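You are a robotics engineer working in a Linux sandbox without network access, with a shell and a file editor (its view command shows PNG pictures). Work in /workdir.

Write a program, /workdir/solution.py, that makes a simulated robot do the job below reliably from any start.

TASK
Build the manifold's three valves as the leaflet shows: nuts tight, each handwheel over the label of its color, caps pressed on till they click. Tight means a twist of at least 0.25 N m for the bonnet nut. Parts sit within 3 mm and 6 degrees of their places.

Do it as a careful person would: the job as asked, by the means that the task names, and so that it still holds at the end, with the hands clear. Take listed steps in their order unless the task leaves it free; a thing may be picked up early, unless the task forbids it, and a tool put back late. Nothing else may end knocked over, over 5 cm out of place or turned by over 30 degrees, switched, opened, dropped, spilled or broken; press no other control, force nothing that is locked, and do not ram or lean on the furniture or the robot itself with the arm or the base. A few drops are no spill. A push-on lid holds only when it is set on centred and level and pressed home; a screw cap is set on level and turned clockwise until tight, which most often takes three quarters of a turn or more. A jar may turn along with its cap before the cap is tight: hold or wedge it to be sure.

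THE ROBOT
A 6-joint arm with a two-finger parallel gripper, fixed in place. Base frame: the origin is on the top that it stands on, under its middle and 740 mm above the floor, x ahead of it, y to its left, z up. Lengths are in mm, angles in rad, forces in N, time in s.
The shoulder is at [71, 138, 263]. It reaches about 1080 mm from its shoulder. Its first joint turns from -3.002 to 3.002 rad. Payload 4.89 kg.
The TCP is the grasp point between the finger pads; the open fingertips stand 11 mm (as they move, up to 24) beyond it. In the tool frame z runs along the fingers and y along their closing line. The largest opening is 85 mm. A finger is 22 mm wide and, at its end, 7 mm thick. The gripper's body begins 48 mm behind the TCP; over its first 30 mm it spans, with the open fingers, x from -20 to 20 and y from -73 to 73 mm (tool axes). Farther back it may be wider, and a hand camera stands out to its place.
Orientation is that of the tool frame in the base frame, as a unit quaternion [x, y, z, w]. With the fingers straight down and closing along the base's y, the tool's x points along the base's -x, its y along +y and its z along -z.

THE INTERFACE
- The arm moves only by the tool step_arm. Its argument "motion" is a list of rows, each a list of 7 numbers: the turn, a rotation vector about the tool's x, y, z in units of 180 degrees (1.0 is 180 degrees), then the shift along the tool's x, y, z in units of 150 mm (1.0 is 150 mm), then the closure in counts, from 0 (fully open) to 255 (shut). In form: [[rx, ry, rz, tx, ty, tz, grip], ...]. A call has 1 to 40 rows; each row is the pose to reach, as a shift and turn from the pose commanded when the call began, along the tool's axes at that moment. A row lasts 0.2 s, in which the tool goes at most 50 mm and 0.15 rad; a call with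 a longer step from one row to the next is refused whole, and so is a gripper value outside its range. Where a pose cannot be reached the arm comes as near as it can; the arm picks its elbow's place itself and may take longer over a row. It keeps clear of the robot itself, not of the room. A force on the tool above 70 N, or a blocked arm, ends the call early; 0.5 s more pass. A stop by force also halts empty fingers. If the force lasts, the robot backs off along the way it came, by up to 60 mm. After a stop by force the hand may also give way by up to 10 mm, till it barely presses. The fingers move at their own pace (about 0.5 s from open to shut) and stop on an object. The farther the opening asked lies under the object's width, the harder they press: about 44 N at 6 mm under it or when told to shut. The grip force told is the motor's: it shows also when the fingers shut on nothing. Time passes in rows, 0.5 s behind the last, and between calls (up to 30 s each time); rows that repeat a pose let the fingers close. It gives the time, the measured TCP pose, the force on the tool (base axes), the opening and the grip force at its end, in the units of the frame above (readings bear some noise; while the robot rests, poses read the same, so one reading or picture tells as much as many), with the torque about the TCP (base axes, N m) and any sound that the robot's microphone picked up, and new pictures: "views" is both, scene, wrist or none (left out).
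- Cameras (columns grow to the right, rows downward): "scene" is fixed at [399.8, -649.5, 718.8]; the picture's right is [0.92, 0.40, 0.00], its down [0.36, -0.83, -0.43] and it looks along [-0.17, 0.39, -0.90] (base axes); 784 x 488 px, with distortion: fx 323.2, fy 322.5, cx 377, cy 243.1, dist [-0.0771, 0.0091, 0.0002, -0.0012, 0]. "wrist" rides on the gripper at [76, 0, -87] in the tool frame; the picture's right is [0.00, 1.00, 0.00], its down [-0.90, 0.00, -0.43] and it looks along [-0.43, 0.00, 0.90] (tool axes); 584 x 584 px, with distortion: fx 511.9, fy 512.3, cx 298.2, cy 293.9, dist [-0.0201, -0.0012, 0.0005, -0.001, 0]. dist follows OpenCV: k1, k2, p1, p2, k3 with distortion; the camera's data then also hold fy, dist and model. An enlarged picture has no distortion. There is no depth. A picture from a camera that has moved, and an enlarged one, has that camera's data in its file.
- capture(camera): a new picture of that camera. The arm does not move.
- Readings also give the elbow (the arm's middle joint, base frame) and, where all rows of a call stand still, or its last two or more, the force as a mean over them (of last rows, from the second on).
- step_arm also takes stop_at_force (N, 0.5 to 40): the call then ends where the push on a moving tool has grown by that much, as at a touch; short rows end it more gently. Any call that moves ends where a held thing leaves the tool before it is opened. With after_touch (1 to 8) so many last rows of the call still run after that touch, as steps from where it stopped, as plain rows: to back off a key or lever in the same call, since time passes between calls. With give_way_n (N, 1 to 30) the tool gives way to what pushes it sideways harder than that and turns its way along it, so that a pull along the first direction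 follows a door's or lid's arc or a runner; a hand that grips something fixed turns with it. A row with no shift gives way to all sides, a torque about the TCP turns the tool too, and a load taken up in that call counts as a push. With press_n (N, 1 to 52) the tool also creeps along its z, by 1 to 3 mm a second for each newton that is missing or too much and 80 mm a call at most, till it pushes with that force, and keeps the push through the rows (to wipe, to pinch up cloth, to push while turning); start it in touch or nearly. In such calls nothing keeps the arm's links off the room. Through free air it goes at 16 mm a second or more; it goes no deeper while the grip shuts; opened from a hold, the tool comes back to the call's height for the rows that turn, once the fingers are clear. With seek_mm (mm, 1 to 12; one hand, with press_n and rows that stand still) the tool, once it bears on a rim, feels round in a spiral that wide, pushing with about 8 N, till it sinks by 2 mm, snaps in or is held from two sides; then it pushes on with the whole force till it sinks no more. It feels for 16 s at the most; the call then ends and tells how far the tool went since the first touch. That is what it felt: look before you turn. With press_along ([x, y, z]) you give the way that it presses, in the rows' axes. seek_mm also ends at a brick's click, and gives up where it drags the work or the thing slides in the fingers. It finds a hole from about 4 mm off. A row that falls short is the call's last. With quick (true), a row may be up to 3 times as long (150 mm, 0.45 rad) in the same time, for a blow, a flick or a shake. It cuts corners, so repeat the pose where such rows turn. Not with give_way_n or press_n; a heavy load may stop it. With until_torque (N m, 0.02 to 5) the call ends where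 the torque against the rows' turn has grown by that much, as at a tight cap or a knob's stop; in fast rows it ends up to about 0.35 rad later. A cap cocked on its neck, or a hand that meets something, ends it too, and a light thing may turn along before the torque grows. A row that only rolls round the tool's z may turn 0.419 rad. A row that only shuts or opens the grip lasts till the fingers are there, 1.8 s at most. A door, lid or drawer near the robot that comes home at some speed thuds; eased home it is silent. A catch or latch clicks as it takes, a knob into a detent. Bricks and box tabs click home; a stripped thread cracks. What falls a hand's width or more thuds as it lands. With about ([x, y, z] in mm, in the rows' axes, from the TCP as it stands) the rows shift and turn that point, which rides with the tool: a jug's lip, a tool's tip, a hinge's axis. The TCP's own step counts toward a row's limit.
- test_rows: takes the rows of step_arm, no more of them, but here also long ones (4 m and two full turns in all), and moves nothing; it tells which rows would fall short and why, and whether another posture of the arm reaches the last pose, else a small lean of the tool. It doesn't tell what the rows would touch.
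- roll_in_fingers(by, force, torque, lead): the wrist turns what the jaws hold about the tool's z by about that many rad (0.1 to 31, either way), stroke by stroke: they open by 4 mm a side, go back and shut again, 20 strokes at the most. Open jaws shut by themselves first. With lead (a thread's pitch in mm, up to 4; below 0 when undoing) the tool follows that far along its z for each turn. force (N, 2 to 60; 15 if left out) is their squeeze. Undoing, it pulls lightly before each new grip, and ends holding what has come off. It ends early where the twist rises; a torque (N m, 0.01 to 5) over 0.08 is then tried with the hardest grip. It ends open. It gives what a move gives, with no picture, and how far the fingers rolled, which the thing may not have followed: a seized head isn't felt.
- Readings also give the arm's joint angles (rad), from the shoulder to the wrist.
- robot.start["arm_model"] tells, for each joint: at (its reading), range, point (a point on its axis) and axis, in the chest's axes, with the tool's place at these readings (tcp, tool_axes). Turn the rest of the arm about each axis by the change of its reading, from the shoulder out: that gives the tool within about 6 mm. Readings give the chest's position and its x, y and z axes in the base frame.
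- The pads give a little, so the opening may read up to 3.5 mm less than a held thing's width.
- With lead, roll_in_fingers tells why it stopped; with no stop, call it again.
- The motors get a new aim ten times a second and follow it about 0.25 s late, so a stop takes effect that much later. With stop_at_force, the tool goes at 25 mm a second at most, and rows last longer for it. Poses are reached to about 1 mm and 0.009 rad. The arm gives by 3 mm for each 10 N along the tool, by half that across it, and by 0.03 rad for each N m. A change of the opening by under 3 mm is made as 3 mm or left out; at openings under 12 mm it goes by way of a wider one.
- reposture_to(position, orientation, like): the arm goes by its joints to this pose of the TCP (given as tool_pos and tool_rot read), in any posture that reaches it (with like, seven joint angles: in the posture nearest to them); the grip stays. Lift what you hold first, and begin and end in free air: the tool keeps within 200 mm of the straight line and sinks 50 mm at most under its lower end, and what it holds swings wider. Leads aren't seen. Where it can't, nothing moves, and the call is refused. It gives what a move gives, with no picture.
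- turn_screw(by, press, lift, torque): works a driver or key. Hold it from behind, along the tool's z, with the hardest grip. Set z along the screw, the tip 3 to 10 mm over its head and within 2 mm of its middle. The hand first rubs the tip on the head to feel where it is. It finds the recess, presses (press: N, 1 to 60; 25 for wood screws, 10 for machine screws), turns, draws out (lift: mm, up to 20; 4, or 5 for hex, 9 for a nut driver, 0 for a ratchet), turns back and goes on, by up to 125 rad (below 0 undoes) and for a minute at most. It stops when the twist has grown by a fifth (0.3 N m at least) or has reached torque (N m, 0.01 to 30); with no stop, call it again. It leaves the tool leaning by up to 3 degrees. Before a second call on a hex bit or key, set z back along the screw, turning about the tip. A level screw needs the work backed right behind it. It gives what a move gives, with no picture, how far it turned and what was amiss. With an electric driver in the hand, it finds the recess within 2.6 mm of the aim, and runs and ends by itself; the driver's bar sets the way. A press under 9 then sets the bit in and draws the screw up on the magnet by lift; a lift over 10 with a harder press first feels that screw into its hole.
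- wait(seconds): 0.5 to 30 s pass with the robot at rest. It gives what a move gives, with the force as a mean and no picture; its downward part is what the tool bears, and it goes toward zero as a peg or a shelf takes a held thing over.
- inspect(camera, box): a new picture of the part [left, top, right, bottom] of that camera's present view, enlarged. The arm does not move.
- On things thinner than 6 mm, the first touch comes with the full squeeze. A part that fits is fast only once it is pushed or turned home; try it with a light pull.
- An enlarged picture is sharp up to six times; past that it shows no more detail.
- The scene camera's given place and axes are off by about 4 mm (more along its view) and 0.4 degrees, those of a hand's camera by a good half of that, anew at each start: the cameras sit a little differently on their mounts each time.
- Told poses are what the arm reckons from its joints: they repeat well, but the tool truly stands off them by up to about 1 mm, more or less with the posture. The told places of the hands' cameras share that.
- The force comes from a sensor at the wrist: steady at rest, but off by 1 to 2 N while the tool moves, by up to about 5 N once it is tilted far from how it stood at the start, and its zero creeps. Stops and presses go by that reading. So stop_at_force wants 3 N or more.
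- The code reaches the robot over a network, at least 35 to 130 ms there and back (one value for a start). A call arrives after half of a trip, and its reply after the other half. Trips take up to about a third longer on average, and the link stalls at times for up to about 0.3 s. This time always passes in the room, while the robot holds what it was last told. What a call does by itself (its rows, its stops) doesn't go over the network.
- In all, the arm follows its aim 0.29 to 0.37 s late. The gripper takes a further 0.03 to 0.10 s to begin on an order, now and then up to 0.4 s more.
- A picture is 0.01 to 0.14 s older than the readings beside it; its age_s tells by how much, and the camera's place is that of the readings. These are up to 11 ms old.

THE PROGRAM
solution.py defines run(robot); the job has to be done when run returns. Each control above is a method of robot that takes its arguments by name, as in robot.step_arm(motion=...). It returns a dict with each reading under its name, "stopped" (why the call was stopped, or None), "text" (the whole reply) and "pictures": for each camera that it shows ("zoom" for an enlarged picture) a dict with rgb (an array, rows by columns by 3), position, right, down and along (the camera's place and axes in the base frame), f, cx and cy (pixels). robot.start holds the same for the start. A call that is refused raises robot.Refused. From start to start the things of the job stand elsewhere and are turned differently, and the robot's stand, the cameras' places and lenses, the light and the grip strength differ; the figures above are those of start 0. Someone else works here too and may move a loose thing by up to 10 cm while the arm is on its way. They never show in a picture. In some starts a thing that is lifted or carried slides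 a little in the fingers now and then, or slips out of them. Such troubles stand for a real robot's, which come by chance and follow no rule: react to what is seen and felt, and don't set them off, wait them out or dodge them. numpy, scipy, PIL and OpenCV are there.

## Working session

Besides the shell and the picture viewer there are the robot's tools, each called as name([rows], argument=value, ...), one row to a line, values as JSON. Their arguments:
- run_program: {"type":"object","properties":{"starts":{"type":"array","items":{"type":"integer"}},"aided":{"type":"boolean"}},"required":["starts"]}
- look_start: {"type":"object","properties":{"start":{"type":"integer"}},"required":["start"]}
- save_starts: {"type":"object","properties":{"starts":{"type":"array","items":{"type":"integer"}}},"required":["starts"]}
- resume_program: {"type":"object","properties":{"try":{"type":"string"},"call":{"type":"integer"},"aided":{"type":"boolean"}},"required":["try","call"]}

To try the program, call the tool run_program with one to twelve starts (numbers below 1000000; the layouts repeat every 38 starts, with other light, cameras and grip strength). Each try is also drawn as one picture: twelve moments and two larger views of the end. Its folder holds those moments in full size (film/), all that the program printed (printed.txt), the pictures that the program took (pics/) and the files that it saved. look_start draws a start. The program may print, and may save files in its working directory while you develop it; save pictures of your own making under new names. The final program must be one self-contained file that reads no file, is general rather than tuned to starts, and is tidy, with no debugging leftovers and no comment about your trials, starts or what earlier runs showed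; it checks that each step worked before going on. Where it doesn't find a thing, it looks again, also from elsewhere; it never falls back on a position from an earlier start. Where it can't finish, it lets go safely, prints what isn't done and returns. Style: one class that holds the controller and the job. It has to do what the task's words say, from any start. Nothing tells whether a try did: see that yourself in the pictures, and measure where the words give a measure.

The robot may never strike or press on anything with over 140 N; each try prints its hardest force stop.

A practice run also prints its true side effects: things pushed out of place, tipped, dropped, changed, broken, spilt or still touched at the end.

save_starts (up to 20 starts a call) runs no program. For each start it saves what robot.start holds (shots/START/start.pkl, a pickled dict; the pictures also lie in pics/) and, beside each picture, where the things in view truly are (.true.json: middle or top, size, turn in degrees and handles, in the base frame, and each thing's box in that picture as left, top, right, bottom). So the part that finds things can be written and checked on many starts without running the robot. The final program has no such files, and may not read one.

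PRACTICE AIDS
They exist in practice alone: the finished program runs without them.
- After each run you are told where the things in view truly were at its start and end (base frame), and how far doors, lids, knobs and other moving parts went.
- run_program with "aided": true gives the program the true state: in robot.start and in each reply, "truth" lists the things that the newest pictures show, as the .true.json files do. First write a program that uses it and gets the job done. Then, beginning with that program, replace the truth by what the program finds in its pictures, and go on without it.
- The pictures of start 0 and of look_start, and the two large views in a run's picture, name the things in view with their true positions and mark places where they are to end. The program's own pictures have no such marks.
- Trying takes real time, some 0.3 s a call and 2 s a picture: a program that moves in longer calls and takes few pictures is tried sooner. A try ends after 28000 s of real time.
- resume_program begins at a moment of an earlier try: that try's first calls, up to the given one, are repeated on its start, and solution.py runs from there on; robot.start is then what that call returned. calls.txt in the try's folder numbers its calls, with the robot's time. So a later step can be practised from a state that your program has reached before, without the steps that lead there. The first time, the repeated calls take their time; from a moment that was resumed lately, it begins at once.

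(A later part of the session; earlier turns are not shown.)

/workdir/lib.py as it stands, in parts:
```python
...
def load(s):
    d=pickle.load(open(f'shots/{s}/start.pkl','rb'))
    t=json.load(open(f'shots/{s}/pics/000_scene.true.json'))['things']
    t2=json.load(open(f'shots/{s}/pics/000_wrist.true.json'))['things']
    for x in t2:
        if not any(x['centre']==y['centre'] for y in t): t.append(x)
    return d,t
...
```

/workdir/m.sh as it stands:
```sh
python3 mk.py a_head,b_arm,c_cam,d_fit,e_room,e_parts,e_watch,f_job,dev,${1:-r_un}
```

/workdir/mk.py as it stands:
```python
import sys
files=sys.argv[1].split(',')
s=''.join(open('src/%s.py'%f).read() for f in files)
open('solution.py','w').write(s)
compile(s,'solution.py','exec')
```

```bash
cd /workdir && cat src/dev.py pv.py nt.sh lg.sh summ.py; ls runs | tail -20
```

```text
import time as _time, pickle as _pickle
class Guard:
    def __init__(s,robot,calls=1500,secs=3000,log=True):
        s._r=robot; s._n=calls; s._t=_time.time()+secs; s._i=0; s._log=open('log.txt','w'); s.truth=None
        s._log.write('# '+repr({k:robot.start[k] for k in ('tool_pos','tool_rot','width','joint angles','chest position','arm_model')})+'\n')
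    def __getattr__(s,k):
        v=getattr(s._r,k)
        if k in('start','Refused'): return v
        def f(**kw):
            s._n-=1; s._i+=1
            if s._n<0 or _time.time()>s._t: raise SystemExit('budget')
            r=v(**kw)
            skip=('time_s','tool_pos','tool_rot','force','moment','width','finger_force','joint angles','elbow','chest position','chest axes',"joints allow a turn about the tool's z of",'mean force')
            a={x:(len(y) if x=='motion' else y) for x,y in kw.items()}
            s._log.write('%d %s %s %s %s\n'%(s._i,k,a,' '.join(str(r[x]) for x in ('time_s','tool_pos','force','moment','width','finger_force') if x in r),'|'.join(l for l in r['text'].split('\n') if l.split(':')[0] not in skip)[:300])); s._log.flush()
            if r.get('truth') is not None and r.get('pictures'):
                s.truth=r['truth']
                with open('truth.pkl','ab') as o: _pickle.dump((s._i,r['truth']),o)
            return r
        return f
    def note(s,*a):
        s._log.write('# '+' '.join(str(np.round(x,2).tolist()) if isinstance(x,(np.ndarray,float)) else str(x) for x in a)+'\n'); s._log.flush()
# pv.py run_start calls... : sheet of the pictures taken at these guard calls (a-b ranges allowed)
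from off import *
import cv2
ev=events('runs/'+sys.argv[1]); want=[]
for a in sys.argv[2:]:
    lo,*hi=map(int,a.split('-')); want+=[e for e in ev if lo<=e['i']<=(hi[0] if hi else lo)]
S=int(os.environ.get('S',300)); ims=[]
for e in want:
    im=cv2.resize(np.clip(cv2.imread(e['fn'])*1.3,0,255).astype(np.uint8),(S,S),interpolation=cv2.INTER_AREA); cv2.putText(im,str(e['i']),(3,16),0,.6,(0,255,255),2); ims.append(im)
c=min(len(ims),1500//S); ims+=[ims[0]*0]*(-len(ims)%c)
cv2.imwrite('/tmp/s.png',np.vstack([np.hstack(ims[i:i+c]) for i in range(0,len(ims),c)]))
# nt.sh run_start pattern : notes with call numbers
awk '$1!="#"{n=$1} $1=="#"{print n, $0}' runs/$1/log.txt | grep -v " # \(comb\|station\|examine\|hold\|still\|lowered\|height\|{\)" | grep -E "$2" | sed 's/, /,/g; s/# //' | cut -c1-${3:-120}
# lg.sh run_start from to
awk -v a=$2 -v b=$3 '$1!="#"{n=$1} n>=a && n<=b' runs/$1/log.txt | sed "s/step_arm //; s/'//g; s/motion: //; s/stop_at_force/saf/; s/, /,/g" | sed "s#stops so far[^|]*##" | cut -c1-${4:-230}
import sys,glob,re
for d in sorted(glob.glob('runs/%s_start*'%sys.argv[1]),key=lambda x:int(x.split('start')[1])):
    out=[];kind='';last=0
    for l in open(d+'/log.txt'):
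        if l[0]!='#': last=l.split()[0]
        if l.startswith('# pick'): kind=l.split()[2]
        if l.startswith('# parts') and l.split()[2]!='15': out.append(l[2:12])
        if re.match('# [A-Z]{4}',l): out.append(kind+':'+l.split()[1]+'@%s'%last)
        elif 'left the tool' in l: out.append('%s:LEFT@%s'%(kind,last))
        elif 'stopped' in l and not re.search('as much as was asked|twist at the wrist',l): out.append(kind+':STOP@'+last)
        elif 'thud' in l or 'crack' in l: out.append('THUD@'+last)
    print(d.split('start')[1],'; '.join(out)[:500],open(d+'/printed.txt').read()[:300].strip())
044_start61
044_start62
044_start64
044_start65
045_start33
045_start60
045_start61
045_start62
045_start64
045_start65
046_start64
047_start64
048_start11
048_start14
048_start19
048_start2
048_start23
048_start31
048_start36
048_start5
```

```bash
cd /workdir && sh m.sh && python3 -c "import solution" && tail -8 solution.py
```

```text
        s._log.write('# '+' '.join(str(np.round(x,2).tolist()) if isinstance(x,(np.ndarray,float)) else str(x) for x in a)+'\n'); s._log.flush()

class Dev(ValveBuilder):
    def note(s,*a): s.robot.note(*a)
    def keep(s,tag,shot,part,pose,prior):
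        with open('keep.pkl','ab') as o: _pickle.dump(dict(i=s.robot._i,tag=tag,kind=part.kind,colour=part.colour,pose=pose,prior=prior,cam=shot.pose,tool=shot.tool,lens=shot.lens,opening=shot.opening,wood=s.wood['wrist']),o)
def run(robot):
    Dev(Guard(robot,1300,9000)).run()
```

run_program(starts=[76,77,78,79,80,81,82,83,84,85,86,87])

```text
start 76: the program ran to its end; ended at 1077 s after 461 calls; force stops 0; side effects: none; picture: runs/049_start76/film.png
truly, at the start (base frame, mm): valve cartridge middle [253.0, -447.0, 32.0], turned -147.0 degrees; chrome cover middle [267.0, -379.0, 11.0], turned 128.0 degrees; blue handwheel middle [34.0, -549.0, 8.0], turned 62.0 degrees; valve cartridge middle [384.0, -560.0, 32.0], turned 162.0 degrees; chrome cover middle [98.0, -335.0, 11.0], turned 54.0 degrees; red handwheel middle [-215.0, -461.0, 8.0], turned 0.0 degrees; valve cartridge middle [343.0, -850.0, 32.0], turned -133.0 degrees; chrome cover middle [15.0, -429.0, 11.0], turned 177.0 degrees; green handwheel middle [-119.0, -430.0, 8.0], turned -164.0 degrees; bonnet nut middle [493.0, -736.0, 8.0], turned 69.0 degrees; stem cap middle [326.0, -470.0, 8.0], turned -157.0 degrees; bonnet nut middle [163.0, -698.0, 8.0], turned 126.0 degrees; stem cap middle [225.0, -339.0, 8.0], turned -180.0 degrees; bonnet nut middle [134.0, -638.0, 8.0], turned 111.0 degrees; stem cap middle [231.0, -706.0, 8.0], turned -10.0 degrees
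truly, at the end (base frame, mm): chrome cover middle [261.0, -615.0, 85.0], turned 119.0 degrees; blue handwheel middle [262.0, -615.0, 114.0], turned 90.0 degrees; chrome cover middle [127.0, -481.0, 85.0], turned 74.0 degrees; red handwheel middle [194.0, -548.0, 114.0], turned 10.0 degrees; valve cartridge middle [127.0, -481.0, 98.0], turned -153.0 degrees; chrome cover middle [194.0, -548.0, 85.0], turned -152.0 degrees; green handwheel middle [127.0, -481.0, 114.0], turned 151.0 degrees; stem cap middle [194.0, -548.0, 130.0], turned -177.0 degrees; stem cap middle [127.0, -481.0, 130.0], turned 159.0 degrees; stem cap middle [262.0, -615.0, 130.0], turned -100.0 degrees; leaflet middle [-11.0, -721.0, 133.0], turned 134.0 degrees; cartridge holder middle [318.0, -728.0, 9.0], turned 135.0 degrees
A wheel slid in the fingers.

start 77: the program ran to its end; ended at 1132 s after 466 calls; force stops 0; side effects: none; picture: runs/049_start77/film.png
truly, at the start (base frame, mm): valve cartridge middle [392.0, -895.0, 32.0], turned 63.0 degrees; chrome cover middle [325.0, -357.0, 11.0], turned 128.0 degrees; blue handwheel middle [64.0, -414.0, 8.0], turned 44.0 degrees; valve cartridge middle [376.0, -759.0, 32.0], turned 48.0 degrees; chrome cover middle [26.0, -528.0, 11.0], turned -147.0 degrees; red handwheel middle [-239.0, -526.0, 8.0], turned -105.0 degrees; valve cartridge middle [459.0, -508.0, 32.0], turned 153.0 degrees; chrome cover middle [7.0, -349.0, 11.0], turned 62.0 degrees; green handwheel middle [163.0, -270.0, 8.0], turned -137.0 degrees; bonnet nut middle [119.0, -641.0, 8.0], turned -33.0 degrees; stem cap middle [177.0, -675.0, 8.0], turned -177.0 degrees; bonnet nut middle [490.0, -728.0, 8.0], turned -38.0 degrees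; stem cap middle [262.0, -407.0, 8.0], turned 150.0 degrees; bonnet nut middle [499.0, -830.0, 8.0], turned 20.0 degrees; stem cap middle [235.0, -459.0, 8.0], turned 177.0 degrees
truly, at the end (base frame, mm): valve cartridge middle [128.0, -481.0, 98.0], turned 44.0 degrees; blue handwheel middle [262.0, -616.0, 114.0], turned 30.0 degrees; chrome cover middle [262.0, -615.0, 85.0], turned 114.0 degrees; red handwheel middle [194.0, -548.0, 114.0], turned 161.0 degrees; chrome cover middle [127.0, -481.0, 85.0], turned 71.0 degrees; green handwheel middle [128.0, -481.0, 114.0], turned -130.0 degrees; stem cap middle [262.0, -615.0, 131.0], turned -177.0 degrees; stem cap middle [128.0, -481.0, 130.0], turned 140.0 degrees; stem cap middle [194.0, -548.0, 130.0], turned -152.0 degrees; leaflet middle [18.0, -743.0, 133.0], turned 135.0 degrees; cartridge holder middle [318.0, -728.0, 9.0], turned 135.0 degrees
A wheel slid in the fingers.

start 78: the program ran to its end; ended at 1101 s after 480 calls; force stops 0; side effects: none; picture: runs/049_start78/film.png
truly, at the start (base frame, mm): valve cartridge middle [374.0, -566.0, 32.0], turned -66.0 degrees; chrome cover middle [198.0, -385.0, 11.0], turned -101.0 degrees; blue handwheel middle [235.0, -494.0, 8.0], turned -108.0 degrees; valve cartridge middle [307.0, -518.0, 32.0], turned 120.0 degrees; chrome cover middle [33.0, -626.0, 11.0], turned 48.0 degrees; red handwheel middle [84.0, -335.0, 8.0], turned 83.0 degrees; valve cartridge middle [206.0, -785.0, 32.0], turned -77.0 degrees; chrome cover middle [-252.0, -597.0, 11.0], turned -102.0 degrees; green handwheel middle [108.0, -701.0, 8.0], turned -36.0 degrees; bonnet nut middle [396.0, -834.0, 8.0], turned -38.0 degrees;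 stem cap middle [490.0, -593.0, 8.0], turned -30.0 degrees; bonnet nut middle [335.0, -899.0, 8.0], turned -121.0 degrees; stem cap middle [183.0, -725.0, 8.0], turned -173.0 degrees; bonnet nut middle [456.0, -942.0, 8.0], turned -41.0 degrees; stem cap middle [291.0, -405.0, 8.0], turned 64.0 degrees
truly, at the end (base frame, mm): valve cartridge middle [127.0, -551.0, 98.0], turned -96.0 degrees; chrome cover middle [194.0, -619.0, 85.0], turned -99.0 degrees; blue handwheel middle [262.0, -686.0, 114.0], turned -109.0 degrees; chrome cover middle [261.0, -686.0, 85.0], turned 67.0 degrees; red handwheel middle [194.0, -619.0, 114.0], turned 90.0 degrees; chrome cover middle [127.0, -552.0, 85.0], turned 164.0 degrees; green handwheel middle [127.0, -551.0, 114.0], turned -40.0 degrees; stem cap middle [127.0, -551.0, 130.0], turned -69.0 degrees; stem cap middle [261.0, -685.0, 130.0], turned -170.0 degrees; stem cap middle [194.0, -619.0, 130.0], turned 44.0 degrees; leaflet middle [-5.0, -798.0, 133.0], turned 135.0 degrees; cartridge holder middle [318.0, -799.0, 9.0], turned 135.0 degrees
A nut fell out of the fingers.
A cover fell out of the fingers.

start 79: the program ran to its end; ended at 1274 s after 515 calls; force stops 0; side effects: none; picture: runs/049_start79/film.png
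truly, at the start (base frame, mm): valve cartridge middle [202.0, -419.0, 32.0], turned 140.0 degrees; chrome cover middle [-16.0, -503.0, 11.0], turned -166.0 degrees; blue handwheel middle [-82.0, -345.0, 8.0], turned 149.0 degrees; valve cartridge middle [165.0, -644.0, 32.0], turned -119.0 degrees; chrome cover middle [58.0, -304.0, 11.0], turned 144.0 degrees; red handwheel middle [-240.0, -404.0, 8.0], turned -127.0 degrees; valve cartridge middle [298.0, -813.0, 32.0], turned -112.0 degrees; chrome cover middle [-97.0, -438.0, 11.0], turned -44.0 degrees; green handwheel middle [-5.0, -394.0, 8.0], turned 166.0 degrees; bonnet nut middle [483.0, -641.0, 8.0], turned -40.0 degrees; stem cap middle [375.0, -502.0, 8.0], turned -114.0 degrees; bonnet nut middle [348.0, -550.0, 8.0], turned -50.0 degrees; stem cap middle [71.0, -623.0, 8.0], turned -47.0 degrees; bonnet nut middle [381.0, -723.0, 8.0], turned 86.0 degrees; stem cap middle [344.0, -450.0, 8.0], turned -32.0 degrees; leaflet middle [-31.0, -703.0, 133.0], turned 135.0 degrees
truly, at the end (base frame, mm): chrome cover middle [226.0, -580.0, 85.0], turned -137.0 degrees; blue handwheel middle [226.0, -580.0, 114.0], turned 110.0 degrees; chrome cover middle [160.0, -512.0, 85.0], turned 175.0 degrees; red handwheel middle [159.0, -512.0, 114.0], turned 179.0 degrees; valve cartridge middle [92.0, -445.0, 98.0], turned -132.0 degrees; chrome cover middle [92.0, -446.0, 85.0], turned -53.0 degrees; green handwheel middle [92.0, -445.0, 114.0], turned 9.0 degrees; stem cap middle [92.0, -445.0, 130.0], turned -134.0 degrees; stem cap middle [227.0, -579.0, 130.0], turned -18.0 degrees; stem cap middle [160.0, -512.0, 130.0], turned -52.0 degrees; leaflet middle [-31.0, -703.0, 133.0], turned 135.0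 degrees; cartridge holder middle [283.0, -693.0, 9.0], turned 135.0 degrees
A nut fell out of the fingers.
A wheel slid in the fingers.

start 80: the program ran to its end; ended at 1099 s after 458 calls; force stops 0; side effects: none; picture: runs/049_start80/film.png
truly, at the start (base frame, mm): valve cartridge middle [516.0, -555.0, 32.0], turned 0.0 degrees; chrome cover middle [136.0, -298.0, 11.0], turned -151.0 degrees; blue handwheel middle [-99.0, -450.0, 8.0], turned -175.0 degrees; valve cartridge middle [278.0, -426.0, 32.0], turned 84.0 degrees; chrome cover middle [220.0, -328.0, 11.0], turned -93.0 degrees; red handwheel middle [-233.0, -459.0, 8.0], turned -39.0 degrees; valve cartridge middle [479.0, -664.0, 32.0], turned -120.0 degrees; chrome cover middle [-2.0, -503.0, 11.0], turned -49.0 degrees; green handwheel middle [52.0, -383.0, 8.0], turned 66.0 degrees; bonnet nut middle [418.0, -613.0, 8.0], turned 160.0 degrees; stem cap middle [475.0, -734.0, 8.0], turned 98.0 degrees; bonnet nut middle [164.0, -675.0, 8.0], turned -142.0 degrees; stem cap middle [81.0, -605.0, 8.0], turned 148.0 degrees; bonnet nut middle [407.0, -762.0, 8.0], turned -24.0 degrees; stem cap middle [413.0, -532.0, 8.0], turned 109.0 degrees
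truly, at the end (base frame, mm): valve cartridge middle [127.0, -481.0, 98.0], turned -40.0 degrees; chrome cover middle [127.0, -481.0, 85.0], turned -131.0 degrees; blue handwheel middle [262.0, -615.0, 114.0], turned -140.0 degrees; chrome cover middle [195.0, -548.0, 85.0], turned -144.0 degrees; red handwheel middle [194.0, -548.0, 114.0], turned -80.0 degrees; chrome cover middle [262.0, -615.0, 85.0], turned -38.0 degrees; green handwheel middle [127.0, -481.0, 114.0], turned 62.0 degrees; stem cap middle [127.0, -481.0, 130.0], turned 68.0 degrees; stem cap middle [195.0, -548.0, 130.0], turned 158.0 degrees; stem cap middle [262.0, -616.0, 130.0], turned 90.0 degrees; leaflet middle [32.0, -753.0, 133.0], turned 136.0 degrees; cartridge holder middle [318.0, -728.0, 9.0], turned 135.0 degrees

start 81: the program ran to its end; ended at 1032 s after 438 calls; force stops 0; side effects: none; picture: runs/049_start81/film.png
truly, at the start (base frame, mm): valve cartridge middle [475.0, -578.0, 32.0], turned 34.0 degrees; chrome cover middle [173.0, -395.0, 11.0], turned 162.0 degrees; blue handwheel middle [178.0, -679.0, 8.0], turned 7.0 degrees; valve cartridge middle [285.0, -400.0, 32.0], turned 55.0 degrees; chrome cover middle [311.0, -473.0, 11.0], turned 133.0 degrees; red handwheel middle [-167.0, -455.0, 8.0], turned -17.0 degrees; valve cartridge middle [290.0, -838.0, 32.0], turned -171.0 degrees; chrome cover middle [13.0, -361.0, 11.0], turned -66.0 degrees; green handwheel middle [237.0, -343.0, 8.0], turned 124.0 degrees; bonnet nut middle [415.0, -900.0, 8.0], turned -157.0 degrees; stem cap middle [377.0, -625.0, 8.0], turned -176.0 degrees; bonnet nut middle [433.0, -665.0, 8.0], turned 56.0 degrees; stem cap middle [125.0, -291.0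, 8.0], turned 139.0 degrees; bonnet nut middle [381.0, -829.0, 8.0], turned 144.0 degrees; stem cap middle [429.0, -467.0, 8.0], turned -19.0 degrees
truly, at the end (base frame, mm): blue handwheel middle [262.0, -615.0, 114.0], turned 0.0 degrees; chrome cover middle [262.0, -615.0, 85.0], turned 112.0 degrees; red handwheel middle [194.0, -548.0, 114.0], turned -30.0 degrees; valve cartridge middle [127.0, -480.0, 98.0], turned -180.0 degrees; chrome cover middle [128.0, -481.0, 85.0], turned -67.0 degrees; green handwheel middle [127.0, -481.0, 114.0], turned 110.0 degrees; stem cap middle [261.0, -615.0, 130.0], turned -166.0 degrees; stem cap middle [127.0, -480.0, 130.0], turned 148.0 degrees; stem cap middle [194.0, -548.0, 130.0], turned -39.0 degrees; leaflet middle [3.0, -729.0, 133.0], turned 136.0 degrees; cartridge holder middle [318.0, -728.0, 9.0], turned 135.0 degrees

start 82: the program ran to its end; ended at 1196 s after 490 calls; force stops 0; side effects: none; picture: runs/049_start82/film.png
truly, at the start (base frame, mm): valve cartridge middle [192.0, -925.0, 32.0], turned -36.0 degrees; chrome cover middle [-4.0, -324.0, 11.0], turned 22.0 degrees; blue handwheel middle [12.0, -568.0, 8.0], turned 44.0 degrees; valve cartridge middle [106.0, -648.0, 32.0], turned 101.0 degrees; chrome cover middle [213.0, -292.0, 11.0], turned -163.0 degrees; red handwheel middle [-218.0, -534.0, 8.0], turned 53.0 degrees; valve cartridge middle [348.0, -865.0, 32.0], turned -32.0 degrees; chrome cover middle [-73.0, -425.0, 11.0], turned -174.0 degrees; green handwheel middle [-169.0, -448.0, 8.0], turned 59.0 degrees; bonnet nut middle [306.0, -381.0, 8.0], turned -12.0 degrees; stem cap middle [69.0, -309.0, 8.0], turned 91.0 degrees; bonnet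 nut middle [417.0, -553.0, 8.0], turned 171.0 degrees; stem cap middle [437.0, -626.0, 8.0], turned 105.0 degrees; bonnet nut middle [284.0, -542.0, 8.0], turned 59.0 degrees; stem cap middle [187.0, -465.0, 8.0], turned 147.0 degrees; cartridge holder middle [248.0, -728.0, 9.0], turned 135.0 degrees
truly, at the end (base frame, mm): chrome cover middle [56.0, -481.0, 85.0], turned -29.0 degrees; blue handwheel middle [191.0, -616.0, 114.0], turned -48.0 degrees; chrome cover middle [191.0, -615.0, 85.0], turned -164.0 degrees; red handwheel middle [124.0, -548.0, 114.0], turned -159.0 degrees; valve cartridge middle [57.0, -481.0, 98.0], turned -31.0 degrees; green handwheel middle [57.0, -481.0, 114.0], turned -10.0 degrees; stem cap middle [124.0, -548.0, 130.0], turned 101.0 degrees; stem cap middle [57.0, -481.0, 130.0], turned 85.0 degrees; stem cap middle [191.0, -615.0, 130.0], turned 148.0 degrees; leaflet middle [-27.0, -749.0, 133.0], turned 133.0 degrees; cartridge holder middle [248.0, -728.0, 9.0], turned 135.0 degrees

start 83: the program ran to its end; ended at 1181 s after 478 calls; force stops 0; side effects: none; picture: runs/049_start83/film.png
truly, at the start (base frame, mm): valve cartridge middle [247.0, -492.0, 32.0], turned -129.0 degrees; chrome cover middle [72.0, -371.0, 11.0], turned 68.0 degrees; blue handwheel middle [25.0, -601.0, 8.0], turned -140.0 degrees; valve cartridge middle [452.0, -841.0, 32.0], turned -91.0 degrees; chrome cover middle [115.0, -698.0, 11.0], turned -125.0 degrees; red handwheel middle [-77.0, -416.0, 8.0], turned 175.0 degrees; valve cartridge middle [460.0, -494.0, 32.0], turned 84.0 degrees; green handwheel middle [217.0, -404.0, 8.0], turned 166.0 degrees; bonnet nut middle [179.0, -761.0, 8.0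], turned -16.0 degrees; stem cap middle [276.0, -556.0, 8.0], turned 86.0 degrees; bonnet nut middle [340.0, -962.0, 8.0], turned -101.0 degrees; stem cap middle [393.0, -552.0, 8.0], turned 66.0 degrees; bonnet nut middle [436.0, -738.0, 8.0], turned 139.0 degrees; stem cap middle [305.0, -393.0, 8.0], turned 163.0 degrees
truly, at the end (base frame, mm): blue handwheel middle [227.0, -651.0, 114.0], turned -120.0 degrees; valve cartridge middle [92.0, -516.0, 98.0], turned -120.0 degrees; chrome cover middle [226.0, -650.0, 85.0], turned -114.0 degrees; red handwheel middle [158.0, -583.0, 114.0], turned -120.0 degrees; chrome cover middle [92.0, -516.0, 85.0], turned 30.0 degrees; green handwheel middle [92.0, -516.0, 114.0], turned -170.0 degrees; stem cap middle [226.0, -650.0, 130.0], turned 86.0 degrees; stem cap middle [159.0, -583.0, 130.0], turned 47.0 degrees; stem cap middle [92.0, -516.0, 130.0], turned 134.0 degrees; leaflet middle [-31.0, -773.0, 133.0], turned 135.0 degrees; cartridge holder middle [283.0, -764.0, 9.0], turned 135.0 degrees

start 84: the program ran to its end; ended at 1045 s after 459 calls; force stops 0; side effects: none; picture: runs/049_start84/film.png
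truly, at the start (base frame, mm): valve cartridge middle [388.0, -503.0, 32.0], turned -143.0 degrees; chrome cover middle [74.0, -666.0, 11.0], turned 22.0 degrees; blue handwheel middle [216.0, -417.0, 8.0], turned -172.0 degrees; valve cartridge middle [153.0, -724.0, 32.0], turned 165.0 degrees; chrome cover middle [52.0, -430.0, 11.0], turned 38.0 degrees; red handwheel middle [-203.0, -546.0, 8.0], turned -14.0 degrees; valve cartridge middle [494.0, -783.0, 32.0], turned -156.0 degrees; chrome cover middle [-29.0, -459.0, 11.0], turned 89.0 degrees; green handwheel middle [-13.0, -569.0, 8.0], turned -33.0 degrees; bonnet nut middle [254.0, -929.0, 8.0], turned -23.0 degrees; stem cap middle [96.0, -386.0, 8.0], turned 29.0 degrees; bonnet nut middle [216.0, -775.0, 8.0], turned -165.0 degrees; stem cap middle [437.0, -722.0, 8.0], turned -102.0 degrees; bonnet nut middle [427.0, -923.0, 8.0], turned 83.0 degrees; stem cap middle [278.0, -474.0, 8.0], turned -88.0 degrees
truly, at the end (base frame, mm): chrome cover middle [262.0, -686.0, 85.0], turned 31.0 degrees; blue handwheel middle [262.0, -686.0, 114.0], turned -169.0 degrees; chrome cover middle [194.0, -618.0, 85.0], turned 37.0 degrees; red handwheel middle [194.0, -619.0, 114.0], turned 60.0 degrees; valve cartridge middle [127.0, -552.0, 98.0], turned 175.0 degrees; chrome cover middle [127.0, -552.0, 85.0], turned 70.0 degrees; green handwheel middle [127.0, -552.0, 114.0], turned 10.0 degrees; stem cap middle [127.0, -552.0, 130.0], turned 38.0 degrees; stem cap middle [262.0, -686.0, 130.0], turned -111.0 degrees; stem cap middle [194.0, -619.0, 130.0], turned -99.0 degrees; leaflet middle [4.0, -809.0, 133.0], turned 135.0 degrees; cartridge holder middle [318.0, -799.0, 9.0], turned 135.0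 degrees

start 85: the program ran to its end; ended at 1190 s after 504 calls; force stops 0; side effects: none; picture: runs/049_start85/film.png
truly, at the start (base frame, mm): valve cartridge middle [92.0, -590.0, 32.0], turned -88.0 degrees; chrome cover middle [337.0, -539.0, 11.0], turned -50.0 degrees; blue handwheel middle [-62.0, -471.0, 8.0], turned -61.0 degrees; valve cartridge middle [345.0, -802.0, 32.0], turned -136.0 degrees; chrome cover middle [318.0, -384.0, 11.0], turned -105.0 degrees; red handwheel middle [-217.0, -410.0, 8.0], turned 118.0 degrees; valve cartridge middle [430.0, -522.0, 32.0], turned 180.0 degrees; chrome cover middle [277.0, -470.0, 11.0], turned -114.0 degrees; green handwheel middle [36.0, -306.0, 8.0], turned -50.0 degrees; bonnet nut middle [522.0, -673.0, 8.0], turned -89.0 degrees; stem cap middle [365.0, -464.0, 8.0], turned -79.0 degrees; bonnet nut middle [377.0, -599.0, 8.0], turned 161.0 degrees; stem cap middle [158.0, -351.0, 8.0], turned -26.0 degrees; bonnet nut middle [376.0, -862.0, 8.0], turned 126.0 degrees; stem cap middle [397.0, -732.0, 8.0], turned 100.0 degrees; cartridge holder middle [318.0, -728.0, 9.0], turned 135.0 degrees
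truly, at the end (base frame, mm): chrome cover middle [263.0, -615.0, 85.0], turned -36.0 degrees; blue handwheel middle [262.0, -615.0, 114.0], turned -63.0 degrees; valve cartridge middle [127.0, -481.0, 98.0], turned -156.0 degrees; chrome cover middle [195.0, -549.0, 85.0], turned -115.0 degrees; red handwheel middle [195.0, -548.0, 114.0], turned 120.0 degrees; chrome cover middle [128.0, -481.0, 85.0], turned -134.0 degrees; green handwheel middle [127.0, -480.0, 114.0], turned -70.0 degrees; stem cap middle [195.0, -548.0, 130.0], turned -99.0 degrees; stem cap middle [127.0, -481.0, 130.0], turned -26.0 degrees; stem cap middle [262.0, -615.0, 130.0], turned 89.0 degrees; leaflet middle [43.0, -754.0, 133.0], turned 131.0 degrees; cartridge holder middle [323.0, -724.0, 9.0], turned 135.0 degrees
A nut fell out of the fingers.

start 86: the program ran to its end; ended at 1116 s after 488 calls; force stops 0; side effects: none; picture: runs/049_start86/film.png
truly, at the start (base frame, mm): valve cartridge middle [370.0, 914.0, 32.0], turned -105.0 degrees; chrome cover middle [125.0, 372.0, 11.0], turned -168.0 degrees; blue handwheel middle [552.0, 282.0, 8.0], turned 45.0 degrees; valve cartridge middle [173.0, 746.0, 32.0], turned -44.0 degrees; chrome cover middle [90.0, 531.0, 11.0], turned 87.0 degrees; red handwheel middle [409.0, 534.0, 8.0], turned 155.0 degrees; valve cartridge middle [442.0, 647.0, 32.0], turned -171.0 degrees; chrome cover middle [413.0, 355.0, 11.0], turned -108.0 degrees; green handwheel middle [294.0, 277.0, 8.0], turned -25.0 degrees; bonnet nut middle [107.0, 718.0, 8.0], turned 68.0 degrees; bonnet nut middle [430.0, 933.0, 8.0], turned -146.0 degrees; stem cap middle [251.0, 346.0, 8.0], turned 26.0 degrees; bonnet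 nut middle [387.0, 648.0, 8.0], turned 95.0 degrees; stem cap middle [398.0, 728.0, 8.0], turned 127.0 degrees
truly, at the end (base frame, mm): valve cartridge middle [300.0, 480.0, 98.0], turned -118.0 degrees; chrome cover middle [300.0, 480.0, 85.0], turned -179.0 degrees; blue handwheel middle [300.0, 670.0, 114.0], turned 80.0 degrees; chrome cover middle [299.0, 669.0, 85.0], turned 113.0 degrees; red handwheel middle [300.0, 575.0, 114.0], turned 121.0 degrees; chrome cover middle [300.0, 575.0, 85.0], turned -87.0 degrees; green handwheel middle [300.0, 481.0, 114.0], turned 0.0 degrees; stem cap middle [300.0, 480.0, 130.0], turned 179.0 degrees; stem cap middle [300.0, 575.0, 130.0], turned 55.0 degrees; stem cap middle [300.0, 670.0, 130.0], turned 128.0 degrees; leaflet middle [569.0, 575.0, 133.0], turned -90.0 degrees; cartridge holder middle [340.0, 790.0, 9.0], turned -90.0 degrees
A nut fell out of the fingers.

start 87: the program ran to its end; ended at 1107 s after 478 calls; force stops 0; side effects: none; picture: runs/049_start87/film.png
truly, at the start (base frame, mm): valve cartridge middle [119.0, -694.0, 32.0], turned 33.0 degrees; chrome cover middle [141.0, -317.0, 11.0], turned 163.0 degrees; blue handwheel middle [-133.0, -392.0, 8.0], turned 129.0 degrees; valve cartridge middle [353.0, -566.0, 32.0], turned 66.0 degrees; chrome cover middle [186.0, -391.0, 11.0], turned -120.0 degrees; red handwheel middle [-297.0, -500.0, 8.0], turned 164.0 degrees; valve cartridge middle [260.0, -497.0, 32.0], turned -31.0 degrees; chrome cover middle [-76.0, -449.0, 11.0], turned -32.0 degrees; green handwheel middle [-22.0, -574.0, 8.0], turned 104.0 degrees; bonnet nut middle [398.0, -750.0, 8.0], turned 160.0 degrees; stem cap middle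 [170.0, -735.0, 8.0], turned -168.0 degrees; bonnet nut middle [257.0, -825.0, 8.0], turned 129.0 degrees; stem cap middle [49.0, -602.0, 8.0], turned 69.0 degrees; bonnet nut middle [230.0, -908.0, 8.0], turned -122.0 degrees; stem cap middle [59.0, -650.0, 8.0], turned 81.0 degrees
truly, at the end (base frame, mm): chrome cover middle [124.0, -548.0, 85.0], turned 174.0 degrees; blue handwheel middle [191.0, -615.0, 114.0], turned 89.0 degrees; valve cartridge middle [57.0, -481.0, 98.0], turned 36.0 degrees; chrome cover middle [191.0, -616.0, 85.0], turned -120.0 degrees; red handwheel middle [124.0, -548.0, 114.0], turned 91.0 degrees; chrome cover middle [56.0, -481.0, 85.0], turned -23.0 degrees; green handwheel middle [57.0, -481.0, 114.0], turned 90.0 degrees; stem cap middle [191.0, -616.0, 130.0], turned -178.0 degrees; stem cap middle [124.0, -548.0, 130.0], turned 69.0 degrees; stem cap middle [57.0, -481.0, 130.0], turned 21.0 degrees; leaflet middle [-66.0, -738.0, 133.0], turned 135.0 degrees; cartridge holder middle [247.0, -728.0, 9.0], turned 135.0 degrees
```

```bash
cd /workdir && python3 summ.py 049
```

```text
76 wheel:SETDOWN@319; wheel:SETDOWN@356; wheel:SLID@360 A wheel slid in the fingers.
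77 wheel:SLID@300; wheel:RETRY@300; wheel:SETDOWN@300; wheel:SETDOWN@338 A wheel slid in the fingers.
78 nut:LEFT@156; nut:DROPPED@157; nut:SETDOWN@224; cover:LEFT@290; cover:DROPPED@290; cover:SETDOWN@321 A nut fell out of the fingers.
A cover fell out of the fingers.
79 nut:LEFT@183; nut:RETRY@183; nut:DROPPED@183; nut:SETDOWN@225; cover:SETDOWN@315; wheel:SETDOWN@352; wheel:SETDOWN@390; wheel:SLID@394 A nut fell out of the fingers.
A wheel slid in the fingers.
80 wheel:SETDOWN@301; wheel:SETDOWN@339 
81 parts 16 w; wheel:SETDOWN@324 
82 cover:SETDOWN@283; wheel:SETDOWN@342; wheel:SETDOWN@383 
83 nut:SETDOWN@215; cover:SETDOWN@307; wheel:SETDOWN@364 
84 nut:SETDOWN@210; wheel:SETDOWN@334 
85 nut:LEFT@216; nut:RETRY@216; nut:DROPPED@216; nut:SETDOWN@236; nut:SETDOWN@254; cover:MISGRIP@318; cover:NOTHELD@319; wheel:SETDOWN@387 A nut fell out of the fingers.
86 nut:LEFT@194; nut:RETRY@194; nut:DROPPED@194; nut:SETDOWN@235; cap:SLID@425; cap:RETRY@425; cap:RETRY@428; cap:SETDOWN@428 A nut fell out of the fingers.
87 cover:SETDOWN@262; wheel:SETDOWN@319; wheel:SETDOWN@357 
```

View /workdir/runs/049_start85/film.png

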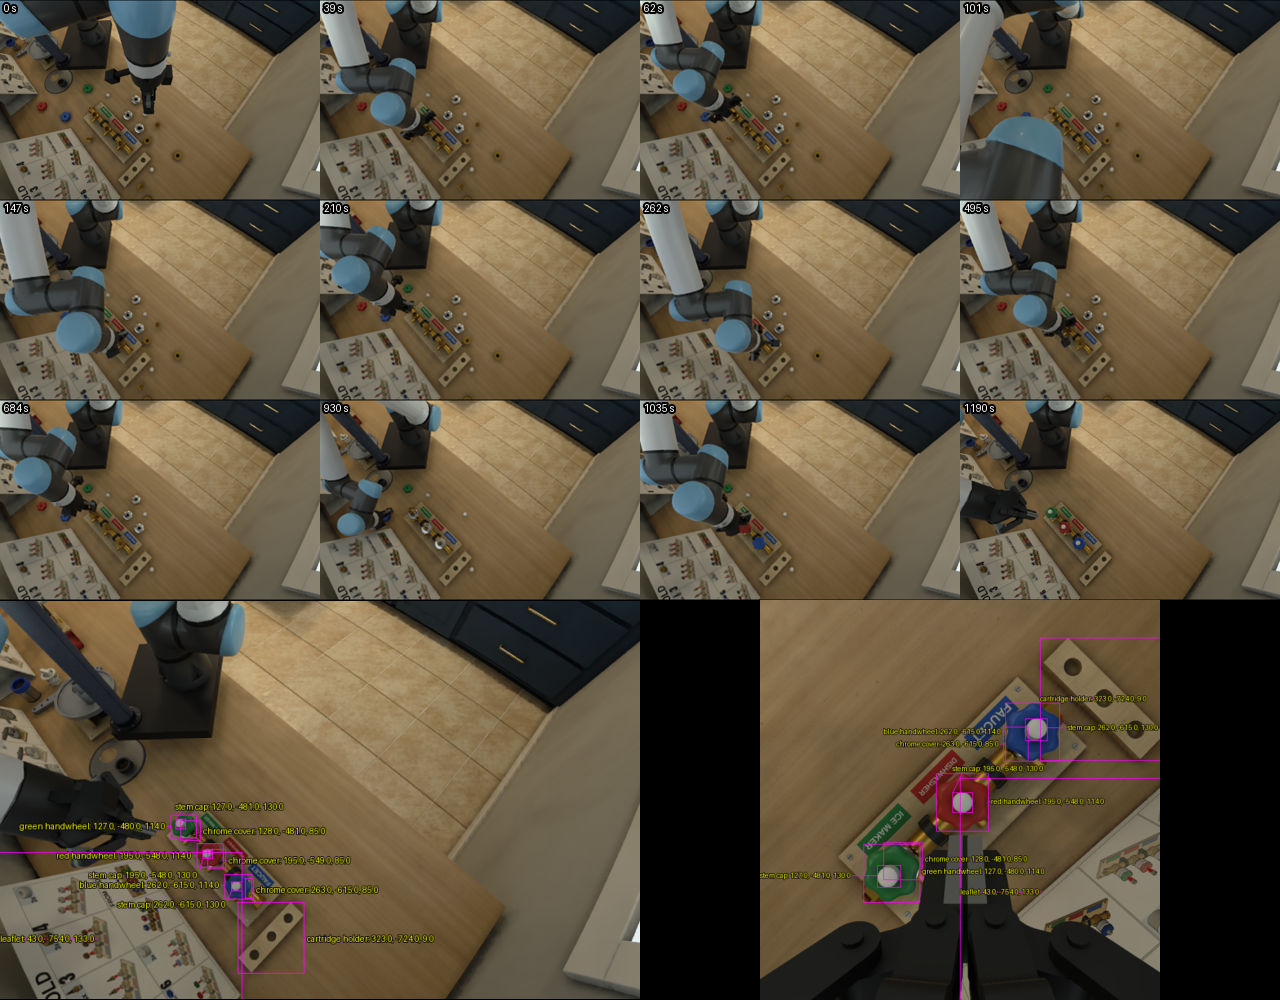

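```bash
cd /workdir && sh nt.sh 048_start36 "nut|rake" | tail -32; cat off.py; cat t30.py
```

```text
70 identify nut [184.82,-770.64,0.0] 1.0 [0.65,1.0,0.0,0.97]
79 identify nut [414.24,-649.87,0.0] 1.0 [0.61,0.97,0.0,0.91]
80 identify nut [498.12,-695.68,0.0] 1.0 [0.7,0.98,0.0,0.97]
84 parts 15 wheel wheel cover cartridge wheel cover cap cover nut cartridge cartridge cap nut nut cap
112 STRESS drop nut [180.4,-429.7,148.5]
116 identify nut [274.1,-410.77,0.0] 1.0 [0.13,0.95,0.0,0.39]
172 identify nut [275.03,-409.98,0.0] 1.0 [0.14,0.92,0.05,0.36]
173 STRESSED wheel1 wheel1 cover1 cartridge1 cover1 cartridge1 cap1 nut1 nut1 cartridge0 wheel1 cap0 cover1 cap1
198 identify nut [269.36,-412.06,10.89] 0.92 [0.66,0.87,0.0,0.87]
253 rake [-1.72,298.85,81.72,-0.01,-0.01,0.05] [0.0,45.0,0.0] 33.44
297 rake [-1.75,260.44,80.91,0.0,-0.0,2.09] [-0.0,-45.0,0.0] 28.77
306 rake [-1.75,259.32,80.87,0.0,-0.0,0.42] [-0.0,-45.0,0.0] 30.04
350 rake [-1.76,283.38,81.59,-0.01,0.0,0.03] [0.0,45.0,0.0] 28.8
427 rake [-1.26,460.74,80.29,0.01,0.0,-0.07] [0.0,45.0,0.0] 29.46
477 pick nut [414.24,-649.87,0.0] 1.0
505 pick nut [269.36,-412.06,10.89] 0.92
508 MOVED nut [269.36,-412.06,10.89]
511 identify nut [273.06,-411.18,0.0] 1.0 [0.17,0.78,0.12,0.3]
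511 pick nut [498.12,-695.68,0.0] 1.0
542 identify nut [274.4,-412.61,16.0] -1.0 [0.22,0.72,0.19,0.25]
545 identify nut [271.69,-408.21,0.0] 1.0 [0.19,0.72,0.05,0.29]
553 identify nut [274.4,-410.46,0.0] 1.0 [0.16,0.81,0.02,0.33]
574 identify nut [378.49,-1009.34,19.2] 0.0 [0.1,0.0,0.0,-0.03]
593 identify nut [259.57,-395.03,19.2] 0.0 [0.14,0.71,0.06,0.26]
600 identify nut [272.59,-411.3,0.0] 1.0 [0.21,0.93,0.0,0.51]
604 identify nut [426.42,-1067.64,19.2] 0.0 [0.05,0.0,0.0,-0.19]
605 identify nut [205.07,-1022.62,19.2] 0.0 [0.06,0.0,0.0,-0.21]
617 identify nut [273.44,-414.65,0.0] 1.0 [0.15,0.91,0.0,0.38]
620 identify nut [274.16,-411.95,0.0] 1.0 [0.28,0.72,0.04,0.39]
623 identify nut [262.82,-408.23,19.2] 0.0 [0.19,0.99,0.08,0.46]
671 identify nut [273.81,-408.43,0.0] 1.0 [0.14,0.83,0.0,0.39]
679 identify nut [260.53,-418.92,19.2] 0.0 [0.17,1.0,0.0,0.54]
import sys,numpy as np,pickle
def source(files): return ''.join(open('/workdir/src/%s.py'%f).read() for f in files.split(','))
from lib import load
class R:
    def note(s,*a): pass
LAY=pickle.load(open('/workdir/lay.pkl','rb'))
import json,re,glob,ast,os
from lib import loadpic
def events(d):
    """log lines joined with pictures: list of dict(kind, notes, pos, pic, truth)"""
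    pics=sorted(glob.glob(d+'/pics/*.png')); pics=[p for p in pics if not os.path.basename(p).startswith('000_')]
    tr={}
    if os.path.exists(d+'/truth.pkl'):
        with open(d+'/truth.pkl','rb') as f:
            while True:
                try: i,t=pickle.load(f); tr[i]=t
                except EOFError: break
    out=[]; notes=[]; pos=None; width=None
    for l in open(d+'/log.txt'):
        if l[0]=='#': notes.append(l[2:].strip()); continue
        i=int(l.split()[0])
        m=re.search(r'\} [\d.]+ (\[.*?\]) \[.*?\] \[.*?\] ([\d.]+)',l)
        if m: pos=np.array(ast.literal_eval(m.group(1))); width=float(m.group(2))
        if 'inspect' in l or "'views'" in l or 'capture' in l:
            if not pics: break
            out.append(dict(i=i,notes=notes,pos=pos,width=width,fn=pics.pop(0),truth=tr.get(i))); notes=[]
    return out
def start_of(d):
    s=int(d.rstrip('/').split('start')[1])
    st=dict(load(0)[0]); 
    if s<28: return load(s)[0]
    st['pictures']={'wrist':loadpic(d+'/pics/000_wrist.png'),'scene':loadpic(d+'/pics/000_scene.png')}
    l=open(d+'/log.txt').readline(); st.update(ast.literal_eval(l[2:]))
    return st
def shot_of(b,e):
    b.reading=dict(b.reading,tool_pos=e['pos'],width=e['width']); return b.shot(loadpic(e['fn']))
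from off import *
import cv2
exec(source('a_head,b_arm,c_cam,d_fit,e_room,e_parts,e_watch,f_job'))
d='runs/044_start64'
class Rb: start=start_of(d)
class B(ValveBuilder):
    def note(s,*a): pass
b=B(Rb)
ks=[]
with open(d+'/keep.pkl','rb') as f:
    while True:
        try: ks.append(pickle.load(f))
        except EOFError: break
b.camera=np.linalg.inv(ks[-1]['tool'])@ks[-1]['cam']; b.wood['wrist']=ks[-1]['wood']
ev={e['i']:e for e in events(d)}
ims=[]
for i in (414,417,447,450,453,462,471):
    shot=shot_of(b,ev[i]); part=Record(kind='cap',colour=None)
    mid=np.array([637.5,6.3,9.05]); row=[]
    for yaw in (-0.16,np.pi-0.16):
        ax=b.turn('z',yaw)@b.turn('y',np.pi/2); pose=b.make_pose(mid-8*ax[:,2],ax)
        pose=b.best_shifts(shot,part,[pose],b.grid((4,4,0),(9,9,1)),1.0,1)[0]
        f=b.refine(shot,part,pose,list(np.eye(6)[:2])+[np.r_[0,0,0,UP/25]],(1.0,.5,.25))
        row.append(np.round([*f.pose[:2,3],f.edge,f.face,f.evidence],2).tolist())
        im=np.ascontiguousarray(shot.rgb[...,::-1]).astype(np.uint8)
        eye=b.apply(np.linalg.inv(f.pose),shot.pose[:3,3]); sh=SHAPES['cap']
        lines=b.edge_lines(sh,eye,lambda p:b.in_sight(sh,eye,p))[0]
        for p in b.project(shot,b.apply(f.pose,lines[:,0])): cv2.circle(im,tuple(np.int32(p)),2,(0,0,255),-1)
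        c=np.int32(b.project(shot,mid)); r=int(20*shot.lens[0,0]/np.linalg.norm(mid-shot.pose[:3,3]))
        ims.append(cv2.resize(im[max(c[1]-r,0):c[1]+r,max(c[0]-r,0):c[0]+r],(210,210)))
    f=b.examine(shot,part,b.project(shot,mid),0)
    print(i,row,'examine',np.round(f.pose[:2,3],1))
cv2.imwrite('/tmp/s.png',np.vstack([np.hstack(ims[0::2]),np.hstack(ims[1::2])]))
```

```bash
cd /workdir && sh nt.sh 048_start2 "cover|rake" | tail -16; echo; sh nt.sh 048_start23 "cap|STRESS" | tail -14; echo; sh lg.sh 049_start85 216 256 170 | grep -v "# \(examine\|identify\)" | head -70
```

```text
561 rake [-1.54,377.33,23.32,0.45,0.03,0.19] [-38.97,22.5,0.0] 0.0
561 rake [-1.45,487.67,61.3,-0.01,-0.2,0.57] [-38.97,22.5,0.0] 0.0
561 rake [-1.4,410.08,29.08,0.36,-0.29,-0.76] [-45.0,0.0,0.0] 0.0
561 rake [-1.51,375.88,19.27,0.46,-0.05,1.6] [-45.0,0.0,0.0] 0.0
564 identify cover [218.8,-569.99,36.61] -1.0 [0.73,0.98,0.0,1.15]
564 pick cover [218.8,-569.99,36.61] -1.0
564 NOWAY cover [218.8,-569.99,36.61]
564 rake [-1.49,465.32,83.49,0.07,-0.09,0.48] [-38.97,22.5,0.0] 0.0
564 rake [-1.37,434.91,44.66,0.24,-0.38,-0.67] [-45.0,0.0,0.0] 0.0
564 rake [-1.55,372.3,24.14,0.45,0.05,1.36] [-38.97,22.5,0.0] 0.0
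564 rake [-1.63,361.18,19.13,0.45,0.26,1.41] [-45.0,0.0,0.0] 0.0
564 rake [-1.32,459.1,45.67,0.15,-0.5,-0.29] [-45.0,0.0,0.0] 0.0
564 rake [-1.44,394.79,25.43,0.44,-0.18,-0.77] [-45.0,0.0,0.0] 0.0
564 rake [-1.38,424.47,39.15,0.29,-0.36,2.31] [-45.0,0.0,0.0] 0.0
564 rake [-1.54,399.9,45.57,0.35,0.03,0.1] [-38.97,22.5,0.0] 0.0
567 identify cover [218.9,-570.1,36.74] -1.0 [0.73,0.98,0.0,1.15]

525 pick cap [708.4,-158.9,16.0] -1.0
528 identify cap [1023.81,-64.28,0.0] 1.0 [0.02,0.91,0.21,0.31]
543 identify cap [621.09,-59.42,9.05] 0.0 [0.7,0.97,0.0,0.85]
543 pick cap [621.09,-59.42,9.05] 0.0
562 identify cap [666.97,-82.26,0.0] 1.0 [0.73,1.0,0.0,0.91]
562 pick cap [666.97,-82.26,0.0] 1.0
599 identify cap [216.55,31.46,0.0] 1.0 [0.15,0.75,0.22,0.25]
603 identify cap [-63.3,-475.04,9.05] 0.0 [0.13,0.9,0.38,0.28]
608 identify cap [163.92,85.43,9.05] 0.0 [0.32,0.26,0.0,0.17]
630 identify cap [641.1,-344.31,18.0] 1.0 [0.23,0.0,0.0,-0.05]
636 identify cap [579.49,-259.38,14.0] 1.0 [0.13,0.14,0.0,-0.03]
637 identify cap [587.42,-354.6,23.05] 0.0 [0.2,0.17,0.0,0.01]
654 identify cap [580.93,-366.4,23.05] 0.0 [0.2,0.11,0.0,-0.02]
687 identify cap [150.63,-157.0,9.05] 0.0 [0.52,0.41,0.18,0.38]

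216 {16} 548.1 [160.4,-578.7,189.3] [0.6,0.0,1.1] [0.03,0.1,-0.01] 0.0 30.4 heard: thud|stopped in row 12: the held thing left the tool; the commanded pose is now the mea
# RETRY
# DROPPED [160.4,-578.7,189.3]
217 wait {seconds: 2} 550.6 [160.3,-578.7,189.3] [1.0,0.0,1.2] [0.02,0.16,-0.02] 0.0 30.5 
218 test_rows {18}  every row is in reach
219 {19,views: wrist} 555.5 [82.5,-649.2,296.0] [1.1,1.5,-0.2] [-0.22,0.18,-0.02] 0.0 30.4 
220 inspect {camera: wrist,box: [0,109,119,228]}  4.82 times; it has an f,cx and cy of its own
221 inspect {camera: wrist,box: [3,270,113,380]}  5.24 times; it has an f,cx and cy of its own
222 inspect {camera: wrist,box: [0,220,114,334]}  5.06 times; it has an f,cx and cy of its own
223 test_rows {17}  every row is in reach
224 {18,views: wrist} 567.4 [226.1,-381.9,402.2] [1.1,0.3,1.0] [-0.11,0.1,0.05] 0.0 31.0 
# comb [215.7,-356.95,10.0] 697 565
225 test_rows {16}  every row is in reach
226 {17,views: wrist} 572.0 [316.5,-741.8,402.3] [1.8,1.7,0.3] [-0.2,0.26,-0.14] 0.0 31.1 
# comb [343.29,-738.68,10.0] 565 362
227 test_rows {5}  every row is in reach
228 {6,views: wrist} 574.5 [130.6,-649.4,404.2] [2.1,0.5,0.7] [-0.06,0.32,0.0] 0.0 30.2 
229 inspect {camera: wrist,box: [453,248,551,346]}  5.88 times; it has an f,cx and cy of its own
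# comb [152.29,-632.77,10.0] 362 322
# pick nut [247.77,-810.53,16.0] -1.0
# station False 39.0 [-1.34,651.4,10.03,0.29,-0.44,0.95] 30.0 [26.52,26.52,64.95]
230 test_rows {11}  every row is in reach
231 {11,views: wrist} 580.7 [275.7,-780.0,91.3] [-1.0,0.2,0.5] [-0.04,-0.14,0.09] 54.3 0.0 
232 inspect {camera: wrist,box: [210,158,401,349]}  3.05 times; it has an f,cx and cy of its own
233 {2} 582.9 [271.9,-786.1,82.7] [-0.6,0.1,1.3] [0.05,-0.13,0.08] 54.3 0.0 
234 {13,saf: 6} 586.3 [249.1,-808.8,27.2] [-1.5,-0.4,1.4] [0.09,-0.26,0.09] 54.3 0.1 
235 {2} 587.7 [249.2,-808.8,27.3] [-0.8,-0.6,1.9] [0.11,-0.19,0.04] 38.1 37.5 
236 {11} 590.7 [276.5,-781.4,92.3] [-1.3,-1.1,-0.6] [0.11,-0.18,0.04] 38.1 38.0 
# SETDOWN 1 2.62
237 test_rows {22}  every row is in reach
238 {18} 595.2 [472.2,-530.1,130.7] [4.0,0.1,-0.1] [-0.09,0.31,0.35] 37.6 37.1 
239 {3} 596.6 [471.5,-529.0,82.0] [4.6,0.6,0.4] [-0.15,0.37,0.39] 37.6 36.6 
240 inspect {camera: wrist,box: [142,205,456,519]}  1.85 times; it has an f,cx and cy of its own
# hold nut [0.0,0.06,0.89,0.0,0.46,0.72] [-0.08,0.14,0.36,1.21,0.53,0.78]
# still
241 {3} 599.1 [472.1,-529.1,38.0] [4.6,0.7,0.4] [-0.18,0.38,0.39] 37.6 36.6 
242 {9,saf: 4} 601.4 [472.0,-529.0,22.7] [4.5,0.7,2.0] [-0.18,0.35,0.36] 37.6 37.0 stopped in row 8: the force on the tool changed by as much as was asked; the commanded 
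243 {1} 602.5 [472.0,-529.0,22.6] [4.3,0.3,1.4] [-0.17,0.36,0.37] 53.9 0.1 
244 {9} 605.0 [472.0,-529.0,81.8] [4.4,-0.2,0.3] [0.0,0.3,0.4] 53.9 0.0 
245 test_rows {7}  every row is in reach
246 {8,views: wrist} 607.8 [477.6,-540.8,313.2] [2.8,0.4,0.4] [-0.07,0.36,0.13] 53.9 0.0 
247 inspect {camera: wrist,box: [235,232,361,359]}  4.60 times; it has an f,cx and cy of its own
# pick nut [478.87,-520.6,19.2] 0.0
# station False 39.0 [-0.79,511.46,5.5,0.19,-0.6,1.24] 36.0 [22.08,38.16,60.68]
248 test_rows {11}  every row is in reach
249 {11,views: wrist} 614.0 [511.2,-463.5,91.1] [-1.6,-0.1,0.9] [0.06,-0.23,0.15] 53.9 0.1 
250 inspect {camera: wrist,box: [209,185,397,373]}  3.10 times; it has an f,cx and cy of its own
251 {2} 616.5 [508.0,-470.3,82.8] [-0.8,0.7,0.8] [-0.05,-0.12,0.13] 53.9 0.1 
252 {13,saf: 6} 619.9 [489.7,-502.0,30.6] [-1.0,0.3,-0.4] [-0.09,-0.1,0.14] 53.9 0.1 
253 {2} 621.2 [489.8,-501.7,30.3] [-1.1,0.5,0.4] [-0.05,-0.14,0.14] 38.5 37.6 
254 {11} 624.2 [511.4,-464.4,91.6] [-1.6,-0.3,-0.7] [0.01,-0.2,0.14] 38.5 37.7 
# SETDOWN 1 0.94
255 test_rows {22}  every row is in reach
256 {18} 629.1 [477.0,-530.4,157.3] [3.1,-0.4,0.3] [-0.11,0.23,0.32] 38.5 38.0 
```

```bash
cd /workdir && S=370 python3 pv.py 048_start36 116 172 198 508 511 600 620 623; python3 - <<'E'
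import json,glob
for f in glob.glob('/workdir/shots/9/**/*.true.json',recursive=True):
    t=json.load(open(f))
    t=t if isinstance(t,list) else t.get('things',t)
    for x in t:
        if 'leaflet' in str(x)[:200] or 'holder' in str(x)[:200]: print(f[-25:],str(x)[:200])
E
grep -h "start 9:\|start9" -r runs/*/calls.txt 2>/dev/null | head -2; ls runs | grep -E "start(9|47|85)$"
```

```text
018_start9
022_start9
027_start9
028_start9
038_start9
049_start85
```

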